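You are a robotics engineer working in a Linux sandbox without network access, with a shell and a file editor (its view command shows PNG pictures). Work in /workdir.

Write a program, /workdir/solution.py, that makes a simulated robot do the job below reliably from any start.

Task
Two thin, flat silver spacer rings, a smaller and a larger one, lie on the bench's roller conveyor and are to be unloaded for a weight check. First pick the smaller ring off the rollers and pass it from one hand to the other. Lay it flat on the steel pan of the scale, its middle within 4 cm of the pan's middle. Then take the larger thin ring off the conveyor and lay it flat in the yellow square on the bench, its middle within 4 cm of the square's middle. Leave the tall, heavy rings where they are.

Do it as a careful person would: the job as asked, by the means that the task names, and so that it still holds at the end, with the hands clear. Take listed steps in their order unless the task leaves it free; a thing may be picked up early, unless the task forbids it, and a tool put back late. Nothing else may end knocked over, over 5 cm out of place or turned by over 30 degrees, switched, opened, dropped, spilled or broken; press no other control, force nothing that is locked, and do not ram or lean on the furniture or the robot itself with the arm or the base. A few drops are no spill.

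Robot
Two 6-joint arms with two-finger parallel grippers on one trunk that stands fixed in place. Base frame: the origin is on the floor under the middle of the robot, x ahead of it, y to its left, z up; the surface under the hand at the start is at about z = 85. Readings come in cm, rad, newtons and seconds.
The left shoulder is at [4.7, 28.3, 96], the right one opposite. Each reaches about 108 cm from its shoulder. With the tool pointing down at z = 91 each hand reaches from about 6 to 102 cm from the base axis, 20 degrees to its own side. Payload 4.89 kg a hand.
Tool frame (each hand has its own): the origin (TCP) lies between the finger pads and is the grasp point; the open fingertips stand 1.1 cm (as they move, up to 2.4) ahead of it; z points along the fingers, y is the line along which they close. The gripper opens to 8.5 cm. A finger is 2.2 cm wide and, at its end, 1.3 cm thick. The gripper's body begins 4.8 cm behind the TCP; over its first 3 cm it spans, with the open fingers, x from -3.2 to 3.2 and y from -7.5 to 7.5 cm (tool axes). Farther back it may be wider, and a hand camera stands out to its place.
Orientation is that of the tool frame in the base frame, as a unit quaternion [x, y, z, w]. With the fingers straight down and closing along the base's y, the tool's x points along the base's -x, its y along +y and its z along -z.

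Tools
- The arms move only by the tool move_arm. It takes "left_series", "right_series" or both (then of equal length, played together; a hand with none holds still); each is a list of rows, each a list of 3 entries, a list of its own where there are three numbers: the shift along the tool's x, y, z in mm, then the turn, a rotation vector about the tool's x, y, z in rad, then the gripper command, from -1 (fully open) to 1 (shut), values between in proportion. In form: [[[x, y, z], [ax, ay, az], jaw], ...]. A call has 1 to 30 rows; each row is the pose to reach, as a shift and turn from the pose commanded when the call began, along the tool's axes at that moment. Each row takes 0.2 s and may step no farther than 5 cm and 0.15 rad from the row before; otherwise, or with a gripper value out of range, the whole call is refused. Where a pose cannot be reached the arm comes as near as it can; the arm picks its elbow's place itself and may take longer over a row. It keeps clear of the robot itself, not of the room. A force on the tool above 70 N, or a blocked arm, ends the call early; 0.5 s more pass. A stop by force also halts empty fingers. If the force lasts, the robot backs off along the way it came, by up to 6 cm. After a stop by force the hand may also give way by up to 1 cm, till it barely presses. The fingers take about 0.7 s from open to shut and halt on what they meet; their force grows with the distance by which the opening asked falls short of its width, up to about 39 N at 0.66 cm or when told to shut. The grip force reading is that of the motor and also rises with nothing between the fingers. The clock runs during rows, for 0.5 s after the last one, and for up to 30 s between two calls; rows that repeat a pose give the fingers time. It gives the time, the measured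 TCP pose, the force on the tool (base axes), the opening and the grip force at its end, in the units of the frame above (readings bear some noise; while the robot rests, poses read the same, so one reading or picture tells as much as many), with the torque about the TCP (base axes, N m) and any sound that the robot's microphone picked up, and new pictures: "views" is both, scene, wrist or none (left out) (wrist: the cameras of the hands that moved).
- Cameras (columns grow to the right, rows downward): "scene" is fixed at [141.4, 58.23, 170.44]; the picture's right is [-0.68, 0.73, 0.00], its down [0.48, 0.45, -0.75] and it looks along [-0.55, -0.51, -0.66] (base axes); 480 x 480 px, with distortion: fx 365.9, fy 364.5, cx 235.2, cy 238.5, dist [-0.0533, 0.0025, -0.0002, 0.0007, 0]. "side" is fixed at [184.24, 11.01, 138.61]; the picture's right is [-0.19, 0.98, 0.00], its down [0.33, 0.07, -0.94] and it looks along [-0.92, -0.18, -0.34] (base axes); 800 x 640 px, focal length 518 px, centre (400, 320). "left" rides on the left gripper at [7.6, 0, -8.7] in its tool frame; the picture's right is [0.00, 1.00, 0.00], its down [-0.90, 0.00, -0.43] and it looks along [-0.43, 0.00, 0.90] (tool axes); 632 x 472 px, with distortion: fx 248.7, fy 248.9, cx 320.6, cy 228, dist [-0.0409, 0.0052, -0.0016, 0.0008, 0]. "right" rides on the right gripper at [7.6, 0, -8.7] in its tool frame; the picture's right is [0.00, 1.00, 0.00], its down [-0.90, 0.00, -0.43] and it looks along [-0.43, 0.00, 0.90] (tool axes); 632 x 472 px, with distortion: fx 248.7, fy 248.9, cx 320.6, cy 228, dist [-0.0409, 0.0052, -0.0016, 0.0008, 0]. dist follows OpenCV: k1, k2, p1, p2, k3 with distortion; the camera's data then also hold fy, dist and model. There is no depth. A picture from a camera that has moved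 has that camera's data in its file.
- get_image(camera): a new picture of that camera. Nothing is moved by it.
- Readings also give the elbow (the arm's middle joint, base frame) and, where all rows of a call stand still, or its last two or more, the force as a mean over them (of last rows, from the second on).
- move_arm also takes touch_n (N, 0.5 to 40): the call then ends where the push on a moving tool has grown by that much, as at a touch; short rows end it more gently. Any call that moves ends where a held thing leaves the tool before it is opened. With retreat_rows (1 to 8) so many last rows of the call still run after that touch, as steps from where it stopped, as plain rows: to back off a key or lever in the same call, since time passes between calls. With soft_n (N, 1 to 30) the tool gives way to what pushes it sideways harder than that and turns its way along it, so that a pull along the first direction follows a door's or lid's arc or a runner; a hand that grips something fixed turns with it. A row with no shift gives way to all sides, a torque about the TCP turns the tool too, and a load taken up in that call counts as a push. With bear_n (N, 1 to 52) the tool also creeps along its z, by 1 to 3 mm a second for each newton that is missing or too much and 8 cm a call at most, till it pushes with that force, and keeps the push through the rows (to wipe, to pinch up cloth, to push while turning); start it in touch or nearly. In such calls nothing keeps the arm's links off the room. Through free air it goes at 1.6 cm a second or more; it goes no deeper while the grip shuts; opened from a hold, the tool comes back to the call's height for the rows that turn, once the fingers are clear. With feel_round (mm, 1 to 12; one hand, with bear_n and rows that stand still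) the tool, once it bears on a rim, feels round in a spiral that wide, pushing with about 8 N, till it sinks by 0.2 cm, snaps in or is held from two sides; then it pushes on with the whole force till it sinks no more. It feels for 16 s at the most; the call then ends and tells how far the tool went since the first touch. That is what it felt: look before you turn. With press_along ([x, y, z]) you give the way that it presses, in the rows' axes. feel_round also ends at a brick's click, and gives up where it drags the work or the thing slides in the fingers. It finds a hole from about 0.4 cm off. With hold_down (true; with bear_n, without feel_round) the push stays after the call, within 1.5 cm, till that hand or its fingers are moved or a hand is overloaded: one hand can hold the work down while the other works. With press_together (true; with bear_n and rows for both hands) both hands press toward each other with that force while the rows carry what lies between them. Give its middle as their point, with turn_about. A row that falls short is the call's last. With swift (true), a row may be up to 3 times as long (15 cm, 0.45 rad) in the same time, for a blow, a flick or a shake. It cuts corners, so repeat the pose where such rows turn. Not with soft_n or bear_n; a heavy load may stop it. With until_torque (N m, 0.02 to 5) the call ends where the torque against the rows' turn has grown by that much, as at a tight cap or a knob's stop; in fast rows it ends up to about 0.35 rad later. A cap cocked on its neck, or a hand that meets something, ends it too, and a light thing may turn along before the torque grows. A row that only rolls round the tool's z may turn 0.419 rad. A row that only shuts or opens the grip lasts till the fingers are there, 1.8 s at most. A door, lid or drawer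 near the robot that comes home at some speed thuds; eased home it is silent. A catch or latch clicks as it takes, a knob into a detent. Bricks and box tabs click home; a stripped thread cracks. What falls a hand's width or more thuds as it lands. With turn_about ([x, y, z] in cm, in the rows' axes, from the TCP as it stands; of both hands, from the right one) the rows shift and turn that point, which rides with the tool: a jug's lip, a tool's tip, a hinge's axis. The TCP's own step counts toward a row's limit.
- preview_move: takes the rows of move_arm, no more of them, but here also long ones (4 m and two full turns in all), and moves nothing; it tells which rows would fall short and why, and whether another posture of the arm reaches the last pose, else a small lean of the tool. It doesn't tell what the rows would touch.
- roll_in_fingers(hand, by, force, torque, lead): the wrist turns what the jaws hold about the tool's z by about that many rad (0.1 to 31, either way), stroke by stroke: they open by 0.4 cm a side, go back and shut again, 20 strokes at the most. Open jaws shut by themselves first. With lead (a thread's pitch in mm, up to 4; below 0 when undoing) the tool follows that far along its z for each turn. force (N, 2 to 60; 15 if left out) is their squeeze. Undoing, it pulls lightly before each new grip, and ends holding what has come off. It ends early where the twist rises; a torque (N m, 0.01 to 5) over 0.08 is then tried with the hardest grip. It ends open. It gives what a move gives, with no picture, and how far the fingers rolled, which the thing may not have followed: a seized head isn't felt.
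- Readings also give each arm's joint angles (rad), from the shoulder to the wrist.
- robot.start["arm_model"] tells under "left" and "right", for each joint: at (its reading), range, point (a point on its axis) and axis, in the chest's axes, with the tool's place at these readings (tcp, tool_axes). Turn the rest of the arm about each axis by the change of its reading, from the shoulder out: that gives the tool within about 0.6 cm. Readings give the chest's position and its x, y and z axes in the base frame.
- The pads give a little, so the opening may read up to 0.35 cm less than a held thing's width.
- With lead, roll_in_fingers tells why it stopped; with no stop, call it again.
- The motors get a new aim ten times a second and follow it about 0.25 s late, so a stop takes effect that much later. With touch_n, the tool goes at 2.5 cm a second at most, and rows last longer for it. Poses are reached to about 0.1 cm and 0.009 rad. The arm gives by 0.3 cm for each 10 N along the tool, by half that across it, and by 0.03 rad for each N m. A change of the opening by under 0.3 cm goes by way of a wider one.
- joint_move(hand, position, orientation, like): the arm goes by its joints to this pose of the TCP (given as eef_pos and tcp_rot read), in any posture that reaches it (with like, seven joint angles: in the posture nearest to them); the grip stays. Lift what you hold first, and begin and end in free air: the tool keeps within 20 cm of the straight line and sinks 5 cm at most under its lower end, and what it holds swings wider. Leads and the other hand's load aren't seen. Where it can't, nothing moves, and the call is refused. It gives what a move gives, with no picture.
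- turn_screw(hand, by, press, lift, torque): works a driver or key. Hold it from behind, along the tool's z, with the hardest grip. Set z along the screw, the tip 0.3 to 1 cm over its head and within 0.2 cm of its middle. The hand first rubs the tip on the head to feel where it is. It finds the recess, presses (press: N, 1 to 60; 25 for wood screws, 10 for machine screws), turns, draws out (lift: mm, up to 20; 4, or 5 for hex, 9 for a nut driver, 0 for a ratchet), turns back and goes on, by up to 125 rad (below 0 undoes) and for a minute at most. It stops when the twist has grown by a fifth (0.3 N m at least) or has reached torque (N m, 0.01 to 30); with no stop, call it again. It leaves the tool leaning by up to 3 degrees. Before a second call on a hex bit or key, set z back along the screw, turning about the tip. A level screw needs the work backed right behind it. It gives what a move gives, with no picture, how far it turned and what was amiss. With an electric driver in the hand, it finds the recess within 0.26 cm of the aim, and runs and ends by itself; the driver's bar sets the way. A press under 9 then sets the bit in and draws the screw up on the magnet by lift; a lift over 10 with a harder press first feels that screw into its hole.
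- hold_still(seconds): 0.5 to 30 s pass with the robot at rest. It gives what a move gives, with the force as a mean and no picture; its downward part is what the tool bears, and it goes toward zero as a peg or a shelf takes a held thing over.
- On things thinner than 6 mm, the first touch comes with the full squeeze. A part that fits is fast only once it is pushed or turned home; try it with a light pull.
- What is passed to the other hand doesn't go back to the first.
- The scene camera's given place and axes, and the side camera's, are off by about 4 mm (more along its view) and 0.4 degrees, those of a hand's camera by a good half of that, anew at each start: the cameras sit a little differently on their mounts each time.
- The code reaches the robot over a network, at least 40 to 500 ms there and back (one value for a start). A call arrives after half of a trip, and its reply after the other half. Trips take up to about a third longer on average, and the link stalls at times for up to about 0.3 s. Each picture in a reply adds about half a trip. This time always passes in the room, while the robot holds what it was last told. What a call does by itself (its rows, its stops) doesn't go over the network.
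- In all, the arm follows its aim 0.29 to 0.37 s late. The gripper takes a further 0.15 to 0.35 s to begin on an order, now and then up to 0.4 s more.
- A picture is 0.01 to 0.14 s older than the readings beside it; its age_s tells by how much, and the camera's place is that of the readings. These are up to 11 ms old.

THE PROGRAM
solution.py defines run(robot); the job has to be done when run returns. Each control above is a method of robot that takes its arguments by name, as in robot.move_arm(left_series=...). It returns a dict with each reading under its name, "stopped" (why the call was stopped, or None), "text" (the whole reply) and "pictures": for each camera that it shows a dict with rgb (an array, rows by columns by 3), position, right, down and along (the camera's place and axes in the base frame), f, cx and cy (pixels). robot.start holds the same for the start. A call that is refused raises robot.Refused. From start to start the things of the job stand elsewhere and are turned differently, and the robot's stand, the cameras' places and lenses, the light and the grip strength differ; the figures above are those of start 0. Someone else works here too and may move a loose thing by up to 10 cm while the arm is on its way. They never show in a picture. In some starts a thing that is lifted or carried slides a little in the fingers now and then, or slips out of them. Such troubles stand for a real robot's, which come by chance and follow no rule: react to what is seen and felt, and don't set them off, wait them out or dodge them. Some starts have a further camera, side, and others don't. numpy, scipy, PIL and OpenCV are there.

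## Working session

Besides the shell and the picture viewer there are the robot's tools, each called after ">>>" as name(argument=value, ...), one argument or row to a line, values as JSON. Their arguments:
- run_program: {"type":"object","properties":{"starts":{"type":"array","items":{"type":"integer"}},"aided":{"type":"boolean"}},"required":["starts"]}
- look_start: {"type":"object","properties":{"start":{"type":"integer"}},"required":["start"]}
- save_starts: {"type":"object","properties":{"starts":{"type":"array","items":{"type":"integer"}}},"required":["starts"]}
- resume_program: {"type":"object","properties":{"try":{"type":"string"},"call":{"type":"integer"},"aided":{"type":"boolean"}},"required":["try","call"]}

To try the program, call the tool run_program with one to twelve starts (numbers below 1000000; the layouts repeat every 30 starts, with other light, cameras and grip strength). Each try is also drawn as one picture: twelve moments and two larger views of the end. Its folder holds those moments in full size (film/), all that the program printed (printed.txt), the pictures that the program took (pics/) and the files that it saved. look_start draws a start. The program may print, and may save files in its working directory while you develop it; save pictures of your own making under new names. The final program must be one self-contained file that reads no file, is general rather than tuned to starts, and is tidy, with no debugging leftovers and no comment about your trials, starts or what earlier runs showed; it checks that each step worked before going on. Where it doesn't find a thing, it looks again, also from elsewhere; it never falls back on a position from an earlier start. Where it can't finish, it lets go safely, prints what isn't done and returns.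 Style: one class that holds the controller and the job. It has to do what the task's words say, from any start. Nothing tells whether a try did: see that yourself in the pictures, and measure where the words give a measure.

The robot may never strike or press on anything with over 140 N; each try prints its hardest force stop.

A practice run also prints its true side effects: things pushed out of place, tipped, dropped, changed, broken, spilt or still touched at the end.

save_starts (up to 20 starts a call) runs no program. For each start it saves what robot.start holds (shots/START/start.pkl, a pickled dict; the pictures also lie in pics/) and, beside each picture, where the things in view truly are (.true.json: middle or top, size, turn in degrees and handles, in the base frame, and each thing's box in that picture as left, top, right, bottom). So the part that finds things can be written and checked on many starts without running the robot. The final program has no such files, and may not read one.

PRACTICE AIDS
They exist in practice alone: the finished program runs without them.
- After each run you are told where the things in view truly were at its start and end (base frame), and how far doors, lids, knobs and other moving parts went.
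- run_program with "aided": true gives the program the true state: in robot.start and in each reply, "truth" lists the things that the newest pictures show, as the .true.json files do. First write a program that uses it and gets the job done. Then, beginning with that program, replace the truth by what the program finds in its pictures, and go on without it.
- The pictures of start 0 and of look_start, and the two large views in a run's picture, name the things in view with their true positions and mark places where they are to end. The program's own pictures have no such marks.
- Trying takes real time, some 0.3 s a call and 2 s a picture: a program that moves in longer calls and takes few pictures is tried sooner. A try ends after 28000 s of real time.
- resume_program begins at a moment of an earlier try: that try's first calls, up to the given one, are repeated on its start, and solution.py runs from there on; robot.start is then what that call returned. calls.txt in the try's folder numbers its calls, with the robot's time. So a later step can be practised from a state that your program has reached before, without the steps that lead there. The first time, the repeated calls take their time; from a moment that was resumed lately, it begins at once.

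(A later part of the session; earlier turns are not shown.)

View /workdir/handover_sheet.png

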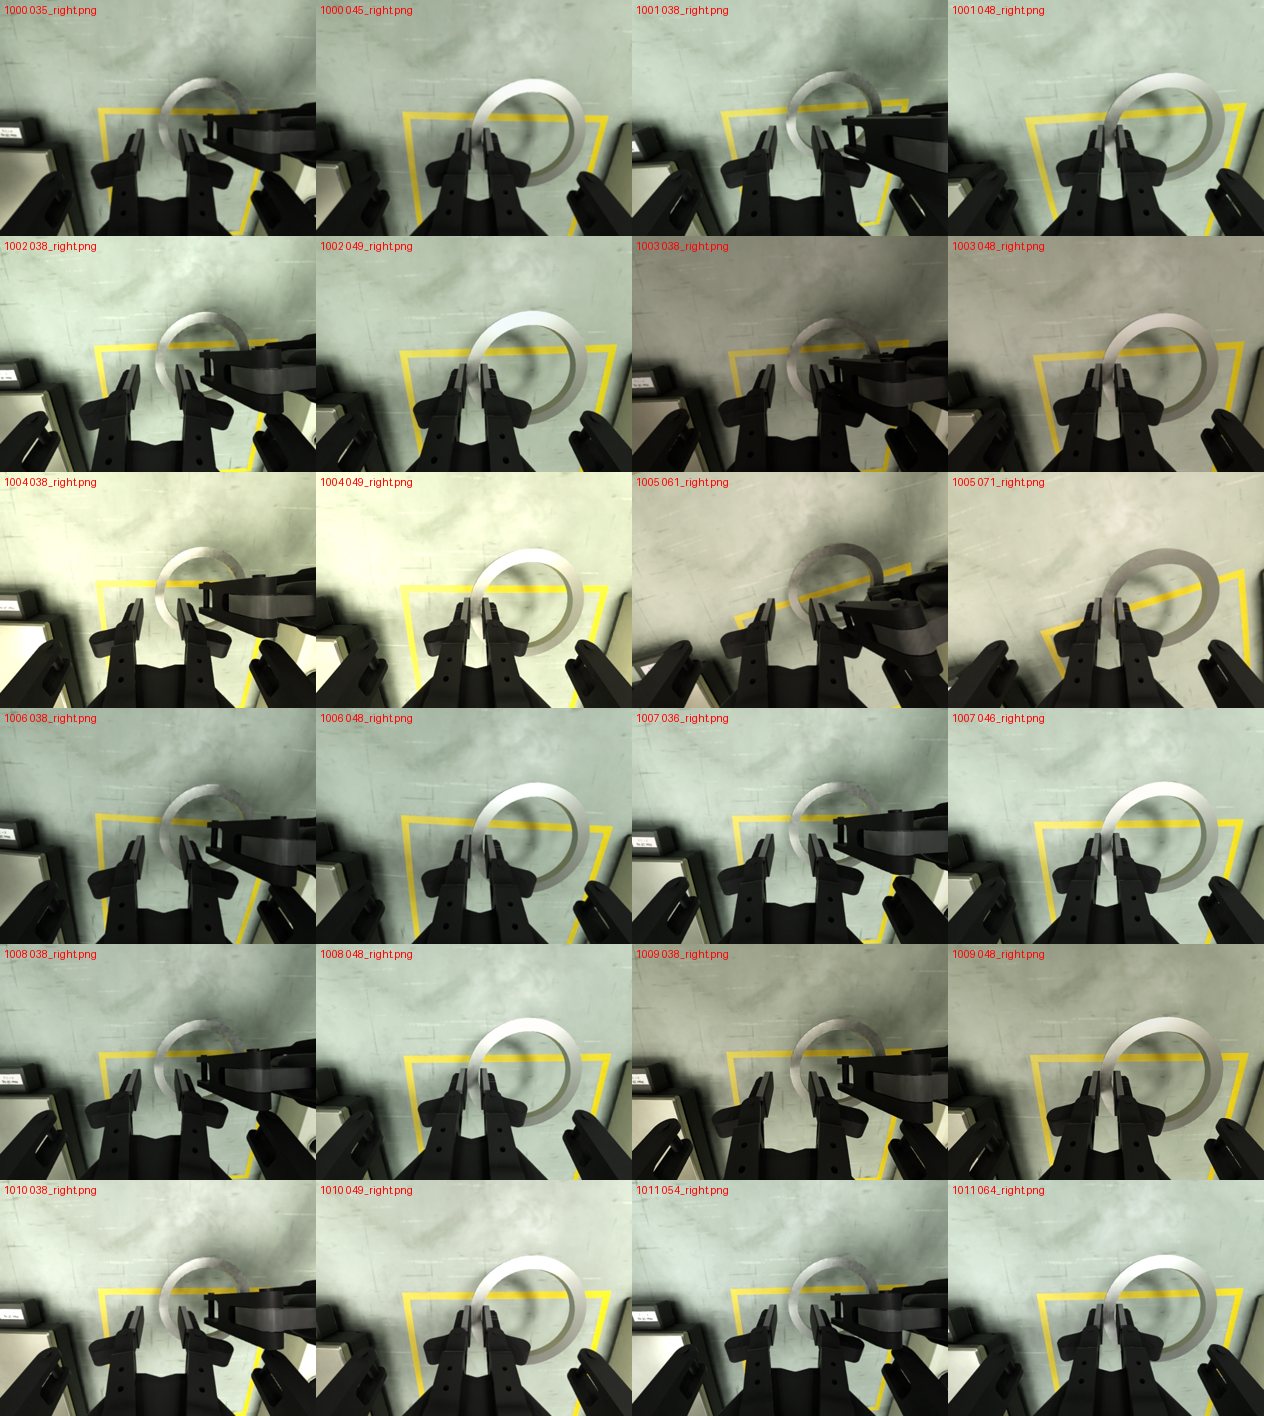

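>>> run_program(
  starts=[1012,1013,1014,1015,1016,1017,1018,1019,1020],
  aided=false,
)

```text
start 1012: the program ran to its end; ended at 205 s after 112 calls; force stops 0; side effects: none; picture: runs/023_start1012/film.png
truly, at the start (base frame, cm): small spacer ring middle [92.1, 33.6, 91.4], turned 169.0 degrees; scale pan top [89.5, -43.5, 91.0], turned -90.0 degrees; large spacer ring middle [88.5, 56.4, 91.4], turned -101.0 degrees; yellow square top [84.0, -4.0, 85.0], turned -90.0 degrees; track start button middle [71.0, 18.7, 91.7], slid to -0.0 (shut 0.0, open 0.4); track stop button middle [76.5, 18.7, 91.7], slid to -0.0 (shut 0.0, open 0.4); track direction switch middle [83.5, 18.7, 92.3], turned to 0.0 degrees (shut 0.0, open 70.0); tool drawer middle [57.2, -32.0, 72.0], slid to 0.0 (shut 0.0, open 38.0); tare button middle [70.7, -51.0, 89.2], slid to -0.0 (shut 0.0, open 0.2)
truly, at the end (base frame, cm): small spacer ring middle [89.7, -43.4, 91.4], turned 79.0 degrees; scale pan top [89.5, -43.5, 91.0], turned -90.0 degrees; large spacer ring middle [84.4, -3.8, 85.4], turned -78.0 degrees; yellow square top [84.0, -4.0, 85.0], turned -90.0 degrees; tare button middle [70.7, -51.0, 89.2], slid to -0.0 (shut 0.0, open 0.2); track start button middle [71.0, 18.7, 91.7], slid to -0.0 (shut 0.0, open 0.4); track stop button middle [76.5, 18.7, 91.7], slid to -0.0 (shut 0.0, open 0.4); tool drawer middle [57.2, -32.0, 72.0], slid to 0.0 (shut 0.0, open 38.0); bench scale middle [87.2, -43.5, 88.0], turned -90.0 degrees; thirty-first bench conveyor roller middle [89.0, 43.2, 89.4], turned to -0.0 degrees (shut 0.0, open 360.0); thirty-second bench conveyor roller middle [89.0, 38.6, 89.4], turned to 0.0 degrees (shut 0.0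, open 360.0); thirtieth bench conveyor roller middle [89.0, 47.8, 89.4], turned to -0.0 degrees (shut 0.0, open 360.0); track direction switch middle [83.5, 18.7, 92.3], turned to 0.0 degrees (shut 0.0, open 70.0); thirty-third bench conveyor roller middle [89.0, 34.1, 89.4], turned to -0.0 degrees (shut 0.0, open 360.0); twenty-ninth bench conveyor roller middle [89.0, 52.4, 89.4], turned to 0.0 degrees (shut 0.0, open 360.0)
truly, parts that move: track start button slides from 0 (shut) to 4 (open) mm: -0 at the start, -0 to -0 on the way, -0 at the end; track stop button slides from 0 (shut) to 4 (open) mm: -0 at the start, -0 to -0 on the way, -0 at the end; track direction switch turns from 0 (shut) to 70 (open) degrees: 0 at the start, 0 to 0 on the way, 0 at the end; tool drawer slides from 0 (shut) to 380 (open) mm: 0 at the start, 0 to 0 on the way, 0 at the end; tare button slides from 0 (shut) to 2 (open) mm: -0 at the start, -0 to -0 on the way, -0 at the end; track power switch turns from 0 (shut) to 70 (open) degrees: 70 at the start, 70 to 70 on the way, 70 at the end; track emergency switch slides from 0 (shut) to 8 (open) mm: 0 at the start, 0 to 0 on the way, 0 at the end; thirtieth bench conveyor roller turns from 0 (shut) to 360 (open) degrees: -0 at the start, -0 to -0 on the way, -0 at the end
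The small ring has slipped out of the left hand.
The large ring has slipped out of the left hand.
Both rings are in place.

start 1013: the program ran to its end; ended at 153 s after 80 calls; force stops 0; side effects: none; picture: runs/023_start1013/film.png
truly, at the start (base frame, cm): small spacer ring middle [77.7, 28.8, 91.4], turned -115.0 degrees; scale pan top [84.5, -48.5, 91.0], turned -90.0 degrees; large spacer ring middle [83.7, 48.0, 91.4], turned 127.0 degrees; yellow square top [79.0, -9.0, 85.0], turned -90.0 degrees; track start button middle [66.0, 13.7, 91.7], slid to -0.0 (shut 0.0, open 0.4); track stop button middle [71.5, 13.7, 91.7], slid to -0.0 (shut 0.0, open 0.4); track direction switch middle [78.5, 13.7, 92.3], turned to 0.0 degrees (shut 0.0, open 70.0); thirty-fourth bench conveyor roller middle [84.0, 24.5, 89.4], turned to 0.0 degrees (shut 0.0, open 360.0); thirty-third bench conveyor roller middle [84.0, 29.1, 89.4], turned to -0.0 degrees (shut 0.0, open 360.0); thirty-second bench conveyor roller middle [84.0, 33.6, 89.4], turned to -0.0 degrees (shut 0.0, open 360.0); track power switch middle [87.5, 13.7, 92.3], turned to 70.0 degrees (shut 0.0, open 70.0)
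truly, at the end (base frame, cm): small spacer ring middle [84.5, -48.4, 91.4], turned -145.0 degrees; scale pan top [84.5, -48.5, 91.0], turned -90.0 degrees; large spacer ring middle [79.8, -9.2, 85.4], turned 135.0 degrees; yellow square top [79.0, -9.0, 85.0], turned -90.0 degrees; tare button middle [65.7, -56.0, 89.2], slid to -0.0 (shut 0.0, open 0.2); track start button middle [66.0, 13.7, 91.7], slid to -0.0 (shut 0.0, open 0.4); thirtieth bench conveyor roller middle [84.0, 42.8, 89.4], turned to 0.0 degrees (shut 0.0, open 360.0); thirty-first bench conveyor roller middle [84.0, 38.2, 89.4], turned to -0.0 degrees (shut 0.0, open 360.0); twenty-ninth bench conveyor roller middle [84.0, 47.4, 89.4], turned to -0.0 degrees (shut 0.0, open 360.0); bench scale middle [82.2, -48.5, 88.0], turned -90.0 degrees; track stop button middle [71.5, 13.7, 91.7], slid to -0.0 (shut 0.0, open 0.4); thirty-second bench conveyor roller middle [84.0, 33.6, 89.4], turned to 0.0 degrees (shut 0.0, open 360.0); twenty-eighth bench conveyor roller middle [84.0, 51.9, 89.4], turned to 0.0 degrees (shut 0.0, open 360.0); thirty-third bench conveyor roller middle [84.0, 29.1, 89.4], turned to 0.0 degrees (shut 0.0, open 360.0); twenty-seventh bench conveyor roller middle [84.0, 56.5, 89.4], turned to 0.0 degrees (shut 0.0, open 360.0); thirty-fourth bench conveyor roller middle [84.0, 24.5, 89.4], turned to 0.0 degrees (shut 0.0, open 360.0)
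truly, parts that move: track start button slides from 0 (shut) to 4 (open) mm: -0 at the start, -0 to -0 on the way, -0 at the end; track stop button slides from 0 (shut) to 4 (open) mm: -0 at the start, -0 to -0 on the way, -0 at the end; track direction switch turns from 0 (shut) to 70 (open) degrees: 0 at the start, 0 to 0 on the way, 0 at the end; thirty-fourth bench conveyor roller turns from 0 (shut) to 360 (open) degrees: 0 at the start, 0 to 0 on the way, 0 at the end; thirty-third bench conveyor roller turns from 0 (shut) to 360 (open) degrees: -0 at the start, -0 to -0 on the way, 0 at the end; thirty-second bench conveyor roller turns from 0 (shut) to 360 (open) degrees: -0 at the start, -0 to -0 on the way, 0 at the end; track power switch turns from 0 (shut) to 70 (open) degrees: 70 at the start, 70 to 70 on the way, 70 at the end; track emergency switch slides from 0 (shut) to 8 (open) mm: 0 at the start, 0 to 0 on the way, 0 at the end
Both rings are in place.

start 1014: the program ran to its end; ended at 155 s after 83 calls; force stops 0; side effects: none; picture: runs/023_start1014/film.png
truly, at the start (base frame, cm): small spacer ring middle [69.3, 29.9, 91.4], turned 27.0 degrees; scale pan top [79.5, -48.5, 91.0], turned -90.0 degrees; large spacer ring middle [76.9, 51.5, 91.4], turned 75.0 degrees; yellow square top [74.0, -9.0, 85.0], turned -90.0 degrees; track start button middle [61.0, 13.7, 91.7], slid to -0.0 (shut 0.0, open 0.4); track stop button middle [66.5, 13.7, 91.7], slid to -0.0 (shut 0.0, open 0.4); track direction switch middle [73.5, 13.7, 92.3], turned to 0.0 degrees (shut 0.0, open 70.0); thirty-third bench conveyor roller middle [79.0, 29.1, 89.4], turned to -0.0 degrees (shut 0.0, open 360.0); thirty-second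 bench conveyor roller middle [79.0, 33.7, 89.4], turned to -0.0 degrees (shut 0.0, open 360.0); thirty-fourth bench conveyor roller middle [79.0, 24.5, 89.4], turned to -0.0 degrees (shut 0.0, open 360.0); thirty-first bench conveyor roller middle [79.0, 38.2, 89.4], turned to -0.0 degrees (shut 0.0, open 360.0); thirtieth bench conveyor roller middle [79.0, 42.8, 89.4], turned to -0.0 degrees (shut 0.0, open 360.0); twenty-ninth bench conveyor roller middle [79.0, 47.4, 89.4], turned to 0.0 degrees (shut 0.0, open 360.0); track power switch middle [82.5, 13.7, 92.3], turned to 70.0 degrees (shut 0.0, open 70.0); twenty-eighth bench conveyor roller middle [79.0, 52.0, 89.4], turned to 0.0 degrees (shut 0.0, open 360.0); twenty-seventh bench conveyor roller middle [79.0, 56.5, 89.4], turned to 0.0 degrees (shut 0.0, open 360.0)
truly, at the end (base frame, cm): small spacer ring middle [79.7, -48.4, 91.4], turned -22.0 degrees; scale pan top [79.5, -48.5, 91.0], turned -90.0 degrees; large spacer ring middle [74.6, -9.2, 85.4], turned 32.0 degrees; yellow square top [74.0, -9.0, 85.0], turned -90.0 degrees; tare button middle [60.7, -56.0, 89.2], slid to -0.0 (shut 0.0, open 0.2); thirtieth bench conveyor roller middle [79.0, 42.8, 89.4], turned to -0.0 degrees (shut 0.0, open 360.0); thirty-first bench conveyor roller middle [79.0, 38.2, 89.4], turned to -0.0 degrees (shut 0.0, open 360.0); twenty-ninth bench conveyor roller middle [79.0, 47.4, 89.4], turned to -0.0 degrees (shut 0.0, open 360.0); bench scale middle [77.3, -48.5, 88.0], turned -90.0 degrees; track start button middle [61.0, 13.7, 91.7], slid to -0.0 (shut 0.0, open 0.4); thirty-second bench conveyor roller middle [79.0, 33.7, 89.4], turned to -10.1 degrees (shut 0.0, open 360.0); twenty-eighth bench conveyor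 roller middle [79.0, 52.0, 89.4], turned to -0.0 degrees (shut 0.0, open 360.0); thirty-third bench conveyor roller middle [79.0, 29.1, 89.4], turned to -0.0 degrees (shut 0.0, open 360.0); track stop button middle [66.5, 13.7, 91.7], slid to -0.0 (shut 0.0, open 0.4); twenty-seventh bench conveyor roller middle [79.0, 56.5, 89.4], turned to -1.9 degrees (shut 0.0, open 360.0); thirty-fourth bench conveyor roller middle [79.0, 24.5, 89.4], turned to 0.2 degrees (shut 0.0, open 360.0)
truly, parts that move: track start button slides from 0 (shut) to 4 (open) mm: -0 at the start, -0 to -0 on the way, -0 at the end; track stop button slides from 0 (shut) to 4 (open) mm: -0 at the start, -0 to -0 on the way, -0 at the end; track direction switch turns from 0 (shut) to 70 (open) degrees: 0 at the start, 0 to 0 on the way, 0 at the end; thirty-third bench conveyor roller turns from 0 (shut) to 360 (open) degrees: -0 at the start, -0 to -0 on the way, -0 at the end; thirty-second bench conveyor roller turns from 0 (shut) to 360 (open) degrees: -0 at the start, -10.1 to -0 on the way, -10.1 at the end; thirty-fourth bench conveyor roller turns from 0 (shut) to 360 (open) degrees: -0 at the start, -0 to 0.2 on the way, 0.2 at the end; thirty-first bench conveyor roller turns from 0 (shut) to 360 (open) degrees: -0 at the start, -0 to -0 on the way, -0 at the end; thirtieth bench conveyor roller turns from 0 (shut) to 360 (open) degrees: -0 at the start, -0 to -0 on the way, -0 at the end
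Both rings are in place.

start 1015: the program ran to its end; ended at 161 s after 85 calls; force stops 0; side effects: none; picture: runs/023_start1015/film.png
truly, at the start (base frame, cm): small spacer ring middle [74.7, 32.3, 91.4], turned -15.0 degrees; scale pan top [84.5, -48.5, 91.0], turned -90.0 degrees; large spacer ring middle [78.7, 53.4, 91.4], turned 177.0 degrees; yellow square top [79.0, -9.0, 85.0], turned -90.0 degrees; track start button middle [66.0, 13.7, 91.7], slid to -0.0 (shut 0.0, open 0.4); track stop button middle [71.5, 13.7, 91.7], slid to -0.0 (shut 0.0, open 0.4); tool drawer middle [52.2, -37.0, 72.0], slid to 0.0 (shut 0.0, open 38.0); track direction switch middle [78.5, 13.7, 92.3], turned to 0.0 degrees (shut 0.0, open 70.0); tare button middle [65.7, -56.0, 89.2], slid to -0.0 (shut 0.0, open 0.2)
truly, at the end (base frame, cm): small spacer ring middle [84.1, -48.6, 91.4], turned -55.0 degrees; scale pan top [84.5, -48.5, 91.0], turned -90.0 degrees; large spacer ring middle [79.2, -8.6, 85.4], turned 159.0 degrees; yellow square top [79.0, -9.0, 85.0], turned -90.0 degrees; tare button middle [65.7, -56.0, 89.2], slid to -0.0 (shut 0.0, open 0.2); track start button middle [66.0, 13.7, 91.7], slid to -0.0 (shut 0.0, open 0.4); thirtieth bench conveyor roller middle [84.0, 42.8, 89.4], turned to -0.0 degrees (shut 0.0, open 360.0); thirty-first bench conveyor roller middle [84.0, 38.2, 89.4], turned to 17.9 degrees (shut 0.0, open 360.0); twenty-ninth bench conveyor roller middle [84.0, 47.4, 89.4], turned to -0.0 degrees (shut 0.0, open 360.0); bench scale middle [82.2, -48.5, 88.0], turned -90.0 degrees; track stop button middle [71.5, 13.7, 91.7], slid to -0.0 (shut 0.0, open 0.4); thirty-second bench conveyor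 roller middle [84.0, 33.6, 89.4], turned to -0.0 degrees (shut 0.0, open 360.0); twenty-eighth bench conveyor roller middle [84.0, 51.9, 89.4], turned to -0.0 degrees (shut 0.0, open 360.0); thirty-third bench conveyor roller middle [84.0, 29.1, 89.4], turned to -0.0 degrees (shut 0.0, open 360.0); twenty-seventh bench conveyor roller middle [84.0, 56.5, 89.4], turned to -0.4 degrees (shut 0.0, open 360.0); thirty-fourth bench conveyor roller middle [84.0, 24.5, 89.4], turned to 0.0 degrees (shut 0.0, open 360.0)
truly, parts that move: track start button slides from 0 (shut) to 4 (open) mm: -0 at the start, -0 to -0 on the way, -0 at the end; track stop button slides from 0 (shut) to 4 (open) mm: -0 at the start, -0 to -0 on the way, -0 at the end; tool drawer slides from 0 (shut) to 380 (open) mm: 0 at the start, 0 to 0 on the way, 0 at the end; track direction switch turns from 0 (shut) to 70 (open) degrees: 0 at the start, 0 to 0 on the way, 0 at the end; tare button slides from 0 (shut) to 2 (open) mm: -0 at the start, -0 to -0 on the way, -0 at the end; track power switch turns from 0 (shut) to 70 (open) degrees: 70 at the start, 70 to 70 on the way, 70 at the end; track emergency switch slides from 0 (shut) to 8 (open) mm: 0 at the start, 0 to 0 on the way, 0 at the end; thirtieth bench conveyor roller turns from 0 (shut) to 360 (open) degrees: -0 at the start, -0 to -0 on the way, -0 at the end
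Both rings are in place.

start 1016: the program ran to its end; ended at 251 s after 122 calls; force stops 0; side effects: none; picture: runs/023_start1016/film.png
truly, at the start (base frame, cm): small spacer ring middle [75.5, 23.6, 91.4], turned -4.0 degrees; scale pan top [84.5, -53.5, 91.0], turned -90.0 degrees; large spacer ring middle [77.1, 48.0, 91.4], turned 61.0 degrees; yellow square top [79.0, -14.0, 85.0], turned -90.0 degrees; track start button middle [66.0, 8.7, 91.7], slid to -0.0 (shut 0.0, open 0.4); track stop button middle [71.5, 8.7, 91.7], slid to -0.0 (shut 0.0, open 0.4); track direction switch middle [78.5, 8.7, 92.3], turned to 0.0 degrees (shut 0.0, open 70.0); thirty-fourth bench conveyor roller middle [84.0, 19.5, 89.4], turned to -0.0 degrees (shut 0.0, open 360.0); thirty-third bench conveyor roller middle [84.0, 24.1, 89.4], turned to -0.0 degrees (shut 0.0, open 360.0); thirty-second bench conveyor roller middle [84.0, 28.7, 89.4], turned to -0.0 degrees (shut 0.0, open 360.0); thirty-first bench conveyor roller middle [84.0, 33.2, 89.4], turned to -0.0 degrees (shut 0.0, open 360.0); track power switch middle [87.5, 8.7, 92.3], turned to 70.0 degrees (shut 0.0, open 70.0); thirtieth bench conveyor roller middle [84.0, 37.8, 89.4], turned to -0.0 degrees (shut 0.0, open 360.0); twenty-ninth bench conveyor roller middle [84.0, 42.4, 89.4], turned to -0.0 degrees (shut 0.0, open 360.0); twenty-eighth bench conveyor roller middle [84.0, 47.0, 89.4], turned to 0.0 degrees (shut 0.0, open 360.0); track emergency switch middle [97.0, 9.5, 93.9], slid to 0.0 (shut 0.0, open 0.8)
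truly, at the end (base frame, cm): small spacer ring middle [84.3, -53.5, 91.4], turned -41.0 degrees; scale pan top [84.5, -53.5, 91.0], turned -90.0 degrees; large spacer ring middle [79.4, -13.8, 85.4], turned 94.0 degrees; yellow square top [79.0, -14.0, 85.0], turned -90.0 degrees; tare button middle [65.7, -61.0, 89.2], slid to -0.0 (shut 0.0, open 0.2); twenty-ninth bench conveyor roller middle [84.0, 42.4, 89.4], turned to -0.0 degrees (shut 0.0, open 360.0); thirtieth bench conveyor roller middle [84.0, 37.8, 89.4], turned to -0.0 degrees (shut 0.0, open 360.0); twenty-eighth bench conveyor roller middle [84.0, 47.0, 89.4], turned to 0.0 degrees (shut 0.0, open 360.0); thirty-first bench conveyor roller middle [84.0, 33.2, 89.4], turned to -0.0 degrees (shut 0.0, open 360.0); twenty-seventh bench conveyor roller middle [84.0, 51.5, 89.4], turned to 0.1 degrees (shut 0.0, open 360.0); bench scale middle [82.3, -53.5, 88.0], turned -90.0 degrees; thirty-second bench conveyor roller middle [84.0, 28.7, 89.4], turned to 0.0 degrees (shut 0.0, open 360.0); track start button middle [66.0, 8.7, 91.7], slid to -0.0 (shut 0.0, open 0.4); twenty-sixth bench conveyor roller middle [84.0, 56.1, 89.4], turned to 2.0 degrees (shut 0.0, open 360.0); thirty-third bench conveyor roller middle [84.0, 24.1, 89.4], turned to 0.0 degrees (shut 0.0, open 360.0); twenty-fifth bench conveyor roller middle [84.0, 60.7, 89.4], turned to 0.0 degrees (shut 0.0, open 360.0)
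truly, parts that move: track start button slides from 0 (shut) to 4 (open) mm: -0 at the start, -0 to -0 on the way, -0 at the end; track stop button slides from 0 (shut) to 4 (open) mm: -0 at the start, -0 to -0 on the way, -0 at the end; track direction switch turns from 0 (shut) to 70 (open) degrees: 0 at the start, 0 to 0 on the way, 0 at the end; thirty-fourth bench conveyor roller turns from 0 (shut) to 360 (open) degrees: -0 at the start, -0 to -0 on the way, 0 at the end; thirty-third bench conveyor roller turns from 0 (shut) to 360 (open) degrees: -0 at the start, -0 to -0 on the way, 0 at the end; thirty-second bench conveyor roller turns from 0 (shut) to 360 (open) degrees: -0 at the start, -0 to -0 on the way, 0 at the end; thirty-first bench conveyor roller turns from 0 (shut) to 360 (open) degrees: -0 at the start, -0 to -0 on the way, -0 at the end; track power switch turns from 0 (shut) to 70 (open) degrees: 70 at the start, 70 to 70 on the way, 70 at the end
The large ring has slipped out of the left hand.
The large ring has slipped out of the left hand.
The large ring has slipped out of the right hand.
Both rings are in place.

start 1017: the program ran to its end; ended at 158 s after 84 calls; force stops 0; side effects: none; picture: runs/023_start1017/film.png
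truly, at the start (base frame, cm): small spacer ring middle [98.4, 32.6, 91.4], turned -114.0 degrees; scale pan top [89.5, -48.5, 91.0], turned -90.0 degrees; large spacer ring middle [87.6, 52.3, 91.4], turned 84.0 degrees; yellow square top [84.0, -9.0, 85.0], turned -90.0 degrees; track start button middle [71.0, 13.7, 91.7], slid to -0.0 (shut 0.0, open 0.4); track stop button middle [76.5, 13.7, 91.7], slid to -0.0 (shut 0.0, open 0.4); thirty-second bench conveyor roller middle [89.0, 33.6, 89.4], turned to -0.0 degrees (shut 0.0, open 360.0); thirty-first bench conveyor roller middle [89.0, 38.2, 89.4], turned to -0.0 degrees (shut 0.0, open 360.0); thirty-third bench conveyor roller middle [89.0, 29.1, 89.4], turned to -0.0 degrees (shut 0.0, open 360.0); thirtieth bench conveyor roller middle [89.0, 42.8, 89.4], turned to -0.0 degrees (shut 0.0, open 360.0); track direction switch middle [83.5, 13.7, 92.3], turned to 0.0 degrees (shut 0.0, open 70.0); thirty-fourth bench conveyor roller middle [89.0, 24.5, 89.4], turned to 0.0 degrees (shut 0.0, open 360.0); twenty-ninth bench conveyor roller middle [89.0, 47.4, 89.4], turned to -0.6 degrees (shut 0.0, open 360.0); twenty-eighth bench conveyor roller middle [89.0, 51.9, 89.4], turned to 0.5 degrees (shut 0.0, open 360.0); twenty-seventh bench conveyor roller middle [89.0, 56.5, 89.4], turned to -0.0 degrees (shut 0.0, open 360.0); track power switch middle [92.5, 13.7, 92.3], turned to 70.0 degrees (shut 0.0, open 70.0)
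truly, at the end (base frame, cm): small spacer ring middle [89.1, -48.5, 91.4], turned 165.0 degrees; scale pan top [89.5, -48.5, 91.0], turned -90.0 degrees; large spacer ring middle [84.0, -8.8, 85.4], turned 116.0 degrees; yellow square top [84.0, -9.0, 85.0], turned -90.0 degrees; tare button middle [70.7, -56.0, 89.2], slid to -0.0 (shut 0.0, open 0.2); track start button middle [71.0, 13.7, 91.7], slid to -0.0 (shut 0.0, open 0.4); tool drawer middle [57.2, -37.0, 72.0], slid to 0.0 (shut 0.0, open 38.0); track stop button middle [76.5, 13.7, 91.7], slid to -0.0 (shut 0.0, open 0.4); thirtieth bench conveyor roller middle [89.0, 42.8, 89.4], turned to -0.0 degrees (shut 0.0, open 360.0); thirty-first bench conveyor roller middle [89.0, 38.2, 89.4], turned to -0.0 degrees (shut 0.0, open 360.0); twenty-ninth bench conveyor roller middle [89.0, 47.4, 89.4], turned to -0.6 degrees (shut 0.0, open 360.0); bench scale middle [87.2, -48.5, 88.0], turned -90.0 degrees; thirty-second bench conveyor roller middle [89.0, 33.6, 89.4], turned to -0.0 degrees (shut 0.0, open 360.0); twenty-eighth bench conveyor roller middle [89.0, 51.9, 89.4], turned to 0.5 degrees (shut 0.0, open 360.0)
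truly, parts that move: track start button slides from 0 (shut) to 4 (open) mm: -0 at the start, -0 to -0 on the way, -0 at the end; track stop button slides from 0 (shut) to 4 (open) mm: -0 at the start, -0 to -0 on the way, -0 at the end; thirty-second bench conveyor roller turns from 0 (shut) to 360 (open) degrees: -0 at the start, -0 to -0 on the way, -0 at the end; thirty-first bench conveyor roller turns from 0 (shut) to 360 (open) degrees: -0 at the start, -0 to -0 on the way, -0 at the end; thirty-third bench conveyor roller turns from 0 (shut) to 360 (open) degrees: -0 at the start, -0 to -0 on the way, -0 at the end; thirtieth bench conveyor roller turns from 0 (shut) to 360 (open) degrees: -0 at the start, -0 to -0 on the way, -0 at the end; track direction switch turns from 0 (shut) to 70 (open) degrees: 0 at the start, 0 to 0 on the way, 0 at the end; thirty-fourth bench conveyor roller turns from 0 (shut) to 360 (open) degrees: 0 at the start, 0 to 0 on the way, 0 at the end
Both rings are in place.

start 1018: the program ran to its end; ended at 228 s after 111 calls; force stops 0; side effects: none; picture: runs/023_start1018/film.png
truly, at the start (base frame, cm): small spacer ring middle [82.7, 24.1, 91.4], turned -39.0 degrees; scale pan top [84.5, -53.5, 91.0], turned -90.0 degrees; large spacer ring middle [84.6, 47.5, 91.4], turned -80.0 degrees; yellow square top [79.0, -14.0, 85.0], turned -90.0 degrees; track start button middle [66.0, 8.7, 91.7], slid to -0.0 (shut 0.0, open 0.4); track stop button middle [71.5, 8.7, 91.7], slid to -0.0 (shut 0.0, open 0.4); track direction switch middle [78.5, 8.7, 92.3], turned to 0.0 degrees (shut 0.0, open 70.0); thirty-third bench conveyor roller middle [84.0, 24.1, 89.4], turned to -0.0 degrees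 (shut 0.0, open 360.0); thirty-fourth bench conveyor roller middle [84.0, 19.5, 89.4], turned to -0.0 degrees (shut 0.0, open 360.0); thirty-second bench conveyor roller middle [84.0, 28.6, 89.4], turned to -0.0 degrees (shut 0.0, open 360.0); thirty-first bench conveyor roller middle [84.0, 33.2, 89.4], turned to -0.0 degrees (shut 0.0, open 360.0); thirtieth bench conveyor roller middle [84.0, 37.8, 89.4], turned to -0.0 degrees (shut 0.0, open 360.0); tool drawer middle [52.2, -42.0, 72.0], slid to 0.0 (shut 0.0, open 38.0); track power switch middle [87.5, 8.7, 92.3], turned to 70.0 degrees (shut 0.0, open 70.0)
truly, at the end (base frame, cm): small spacer ring middle [84.3, -53.1, 91.4], turned -85.0 degrees; scale pan top [84.5, -53.5, 91.0], turned -90.0 degrees; large spacer ring middle [79.5, -13.6, 85.4], turned -51.0 degrees; yellow square top [79.0, -14.0, 85.0], turned -90.0 degrees; tare button middle [65.7, -61.0, 89.2], slid to -0.0 (shut 0.0, open 0.2); twenty-ninth bench conveyor roller middle [84.0, 42.4, 89.4], turned to 0.0 degrees (shut 0.0, open 360.0); thirtieth bench conveyor roller middle [84.0, 37.8, 89.4], turned to -0.0 degrees (shut 0.0, open 360.0); twenty-eighth bench conveyor roller middle [84.0, 46.9, 89.4], turned to -0.0 degrees (shut 0.0, open 360.0); thirty-first bench conveyor roller middle [84.0, 33.2, 89.4], turned to -0.0 degrees (shut 0.0, open 360.0); twenty-seventh bench conveyor roller middle [84.0, 51.5, 89.4], turned to -0.3 degrees (shut 0.0, open 360.0); bench scale middle [82.2, -53.5, 88.0], turned -90.0 degrees; track start button middle [66.0, 8.7, 91.7], slid to -0.0 (shut 0.0, open 0.4); thirty-second bench conveyor roller middle [84.0, 28.6, 89.4], turned to -0.1 degrees (shut 0.0, open 360.0); twenty-sixth bench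 conveyor roller middle [84.0, 56.1, 89.4], turned to 0.0 degrees (shut 0.0, open 360.0); thirty-third bench conveyor roller middle [84.0, 24.1, 89.4], turned to -0.0 degrees (shut 0.0, open 360.0); track stop button middle [71.5, 8.7, 91.7], slid to -0.0 (shut 0.0, open 0.4)
truly, parts that move: track start button slides from 0 (shut) to 4 (open) mm: -0 at the start, -0 to -0 on the way, -0 at the end; track stop button slides from 0 (shut) to 4 (open) mm: -0 at the start, -0 to -0 on the way, -0 at the end; track direction switch turns from 0 (shut) to 70 (open) degrees: 0 at the start, 0 to 0 on the way, 0 at the end; thirty-third bench conveyor roller turns from 0 (shut) to 360 (open) degrees: -0 at the start, -0 to -0 on the way, -0 at the end; thirty-fourth bench conveyor roller turns from 0 (shut) to 360 (open) degrees: -0 at the start, -0 to -0 on the way, -0 at the end; thirty-second bench conveyor roller turns from 0 (shut) to 360 (open) degrees: -0 at the start, -0.1 to -0 on the way, -0.1 at the end; thirty-first bench conveyor roller turns from 0 (shut) to 360 (open) degrees: -0 at the start, -0 to -0 on the way, -0 at the end; thirtieth bench conveyor roller turns from 0 (shut) to 360 (open) degrees: -0 at the start, -0 to -0 on the way, -0 at the end
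The small ring has slipped out of the left hand.
The large ring has slipped out of the left hand.
Both rings are in place.

start 1019: the program ran to its end; ended at 172 s after 84 calls; force stops 0; side effects: none; picture: runs/023_start1019/film.png
truly, at the start (base frame, cm): small spacer ring middle [94.8, 29.9, 91.4], turned 93.0 degrees; scale pan top [89.5, -48.5, 91.0], turned -90.0 degrees; large spacer ring middle [87.1, 51.8, 91.4], turned -106.0 degrees; yellow square top [84.0, -9.0, 85.0], turned -90.0 degrees; track start button middle [71.0, 13.7, 91.7], slid to -0.0 (shut 0.0, open 0.4); track stop button middle [76.5, 13.7, 91.7], slid to -0.0 (shut 0.0, open 0.4); tool drawer middle [57.2, -37.0, 72.0], slid to 0.0 (shut 0.0, open 38.0); track direction switch middle [83.5, 13.7, 92.3], turned to 0.0 degrees (shut 0.0, open 70.0); thirty-third bench conveyor roller middle [89.0, 29.1, 89.4], turned to -0.0 degrees (shut 0.0, open 360.0); thirty-second bench conveyor roller middle [89.0, 33.6, 89.4], turned to -0.0 degrees (shut 0.0, open 360.0); tare button middle [70.7, -56.0, 89.2], slid to -0.0 (shut 0.0, open 0.2); thirty-fourth bench conveyor roller middle [89.0, 24.5, 89.4], turned to -0.0 degrees (shut 0.0, open 360.0); thirty-first bench conveyor roller middle [89.0, 38.2, 89.4], turned to -0.0 degrees (shut 0.0, open 360.0); thirtieth bench conveyor roller middle [89.0, 42.8, 89.4], turned to -0.0 degrees (shut 0.0, open 360.0)
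truly, at the end (base frame, cm): small spacer ring middle [89.2, -48.2, 91.4], turned 32.0 degrees; scale pan top [89.5, -48.5, 91.0], turned -90.0 degrees; large spacer ring middle [84.5, -8.4, 85.4], turned -79.0 degrees; yellow square top [84.0, -9.0, 85.0], turned -90.0 degrees; tare button middle [70.7, -56.0, 89.2], slid to -0.0 (shut 0.0, open 0.2); track start button middle [71.0, 13.7, 91.7], slid to -0.0 (shut 0.0, open 0.4); tool drawer middle [57.2, -37.0, 72.0], slid to 0.0 (shut 0.0, open 38.0); track stop button middle [76.5, 13.7, 91.7], slid to -0.0 (shut 0.0, open 0.4); thirtieth bench conveyor roller middle [89.0, 42.8, 89.4], turned to -0.0 degrees (shut 0.0, open 360.0); thirty-first bench conveyor roller middle [89.0, 38.2, 89.4], turned to -0.0 degrees (shut 0.0, open 360.0); twenty-ninth bench conveyor roller middle [89.0, 47.4, 89.4], turned to -0.0 degrees (shut 0.0, open 360.0); bench scale middle [87.2, -48.5, 88.0], turned -90.0 degrees; thirty-second bench conveyor roller middle [89.0, 33.6, 89.4], turned to -0.0 degrees (shut 0.0, open 360.0); twenty-eighth bench conveyor roller middle [89.0, 51.9, 89.4], turned to 0.3 degrees (shut 0.0, open 360.0)
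truly, parts that move: track start button slides from 0 (shut) to 4 (open) mm: -0 at the start, -0 to -0 on the way, -0 at the end; track stop button slides from 0 (shut) to 4 (open) mm: -0 at the start, -0 to -0 on the way, -0 at the end; tool drawer slides from 0 (shut) to 380 (open) mm: 0 at the start, 0 to 0 on the way, 0 at the end; track direction switch turns from 0 (shut) to 70 (open) degrees: 0 at the start, 0 to 0 on the way, 0 at the end; thirty-third bench conveyor roller turns from 0 (shut) to 360 (open) degrees: -0 at the start, -0 to -0 on the way, -0 at the end; thirty-second bench conveyor roller turns from 0 (shut) to 360 (open) degrees: -0 at the start, -0 to -0 on the way, -0 at the end; tare button slides from 0 (shut) to 2 (open) mm: -0 at the start, -0 to -0 on the way, -0 at the end; thirty-fourth bench conveyor roller turns from 0 (shut) to 360 (open) degrees: -0 at the start, -0 to -0 on the way, -0 at the end
Both rings are in place.

start 1020: the program ran to its end; ended at 278 s after 145 calls; force stops 0; side effects: none; picture: runs/023_start1020/film.png
truly, at the start (base frame, cm): small spacer ring middle [91.5, 29.0, 91.4], turned -95.0 degrees; scale pan top [89.5, -53.5, 91.0], turned -90.0 degrees; large spacer ring middle [92.8, 45.8, 91.4], turned -97.0 degrees; yellow square top [84.0, -14.0, 85.0], turned -90.0 degrees; track start button middle [71.0, 8.7, 91.7], slid to -0.0 (shut 0.0, open 0.4); track stop button middle [76.5, 8.7, 91.7], slid to -0.0 (shut 0.0, open 0.4); track direction switch middle [83.5, 8.7, 92.3], turned to 0.0 degrees (shut 0.0, open 70.0)
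truly, at the end (base frame, cm): small spacer ring middle [89.4, -53.5, 91.4], turned -173.0 degrees; scale pan top [89.5, -53.5, 91.0], turned -90.0 degrees; large spacer ring middle [84.5, -13.9, 85.4], turned -118.0 degrees; yellow square top [84.0, -14.0, 85.0], turned -90.0 degrees; tare button middle [70.7, -61.0, 89.2], slid to -0.0 (shut 0.0, open 0.2); tool drawer middle [57.2, -42.0, 72.0], slid to 0.0 (shut 0.0, open 38.0); twenty-ninth bench conveyor roller middle [89.0, 42.4, 89.4], turned to 0.1 degrees (shut 0.0, open 360.0); track start button middle [71.0, 8.7, 91.7], slid to -0.0 (shut 0.0, open 0.4); thirtieth bench conveyor roller middle [89.0, 37.8, 89.4], turned to -0.0 degrees (shut 0.0, open 360.0); twenty-eighth bench conveyor roller middle [89.0, 47.0, 89.4], turned to -0.0 degrees (shut 0.0, open 360.0); thirty-first bench conveyor roller middle [89.0, 33.2, 89.4], turned to 0.1 degrees (shut 0.0, open 360.0); twenty-seventh bench conveyor roller middle [89.0, 51.5, 89.4], turned to 0.0 degrees (shut 0.0, open 360.0); bench scale middle [87.3, -53.5, 88.0], turned -90.0 degrees
truly, parts that move: track start button slides from 0 (shut) to 4 (open) mm: -0 at the start, -0 to -0 on the way, -0 at the end; track stop button slides from 0 (shut) to 4 (open) mm: -0 at the start, -0 to -0 on the way, -0 at the end; track direction switch turns from 0 (shut) to 70 (open) degrees: 0 at the start, 0 to 0 on the way, 0 at the end; track power switch turns from 0 (shut) to 70 (open) degrees: 70 at the start, 70 to 70 on the way, 70 at the end; track emergency switch slides from 0 (shut) to 8 (open) mm: 0 at the start, 0 to 0 on the way, 0 at the end; tare button slides from 0 (shut) to 2 (open) mm: -0 at the start, -0 to -0 on the way, -0 at the end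; tool drawer slides from 0 (shut) to 380 (open) mm: 0 at the start, 0 to 0 on the way, 0 at the end; thirtieth bench conveyor roller turns from 0 (shut) to 360 (open) degrees: -0 at the start, -0 to -0 on the way, -0 at the end
The small ring has slipped out of the left hand.
The left hand did not get hold of the small ring.
The small ring has slipped out of the left hand.
The large ring has slipped out of the left hand.
The large ring has slipped out of the left hand.
Both rings are in place.
```

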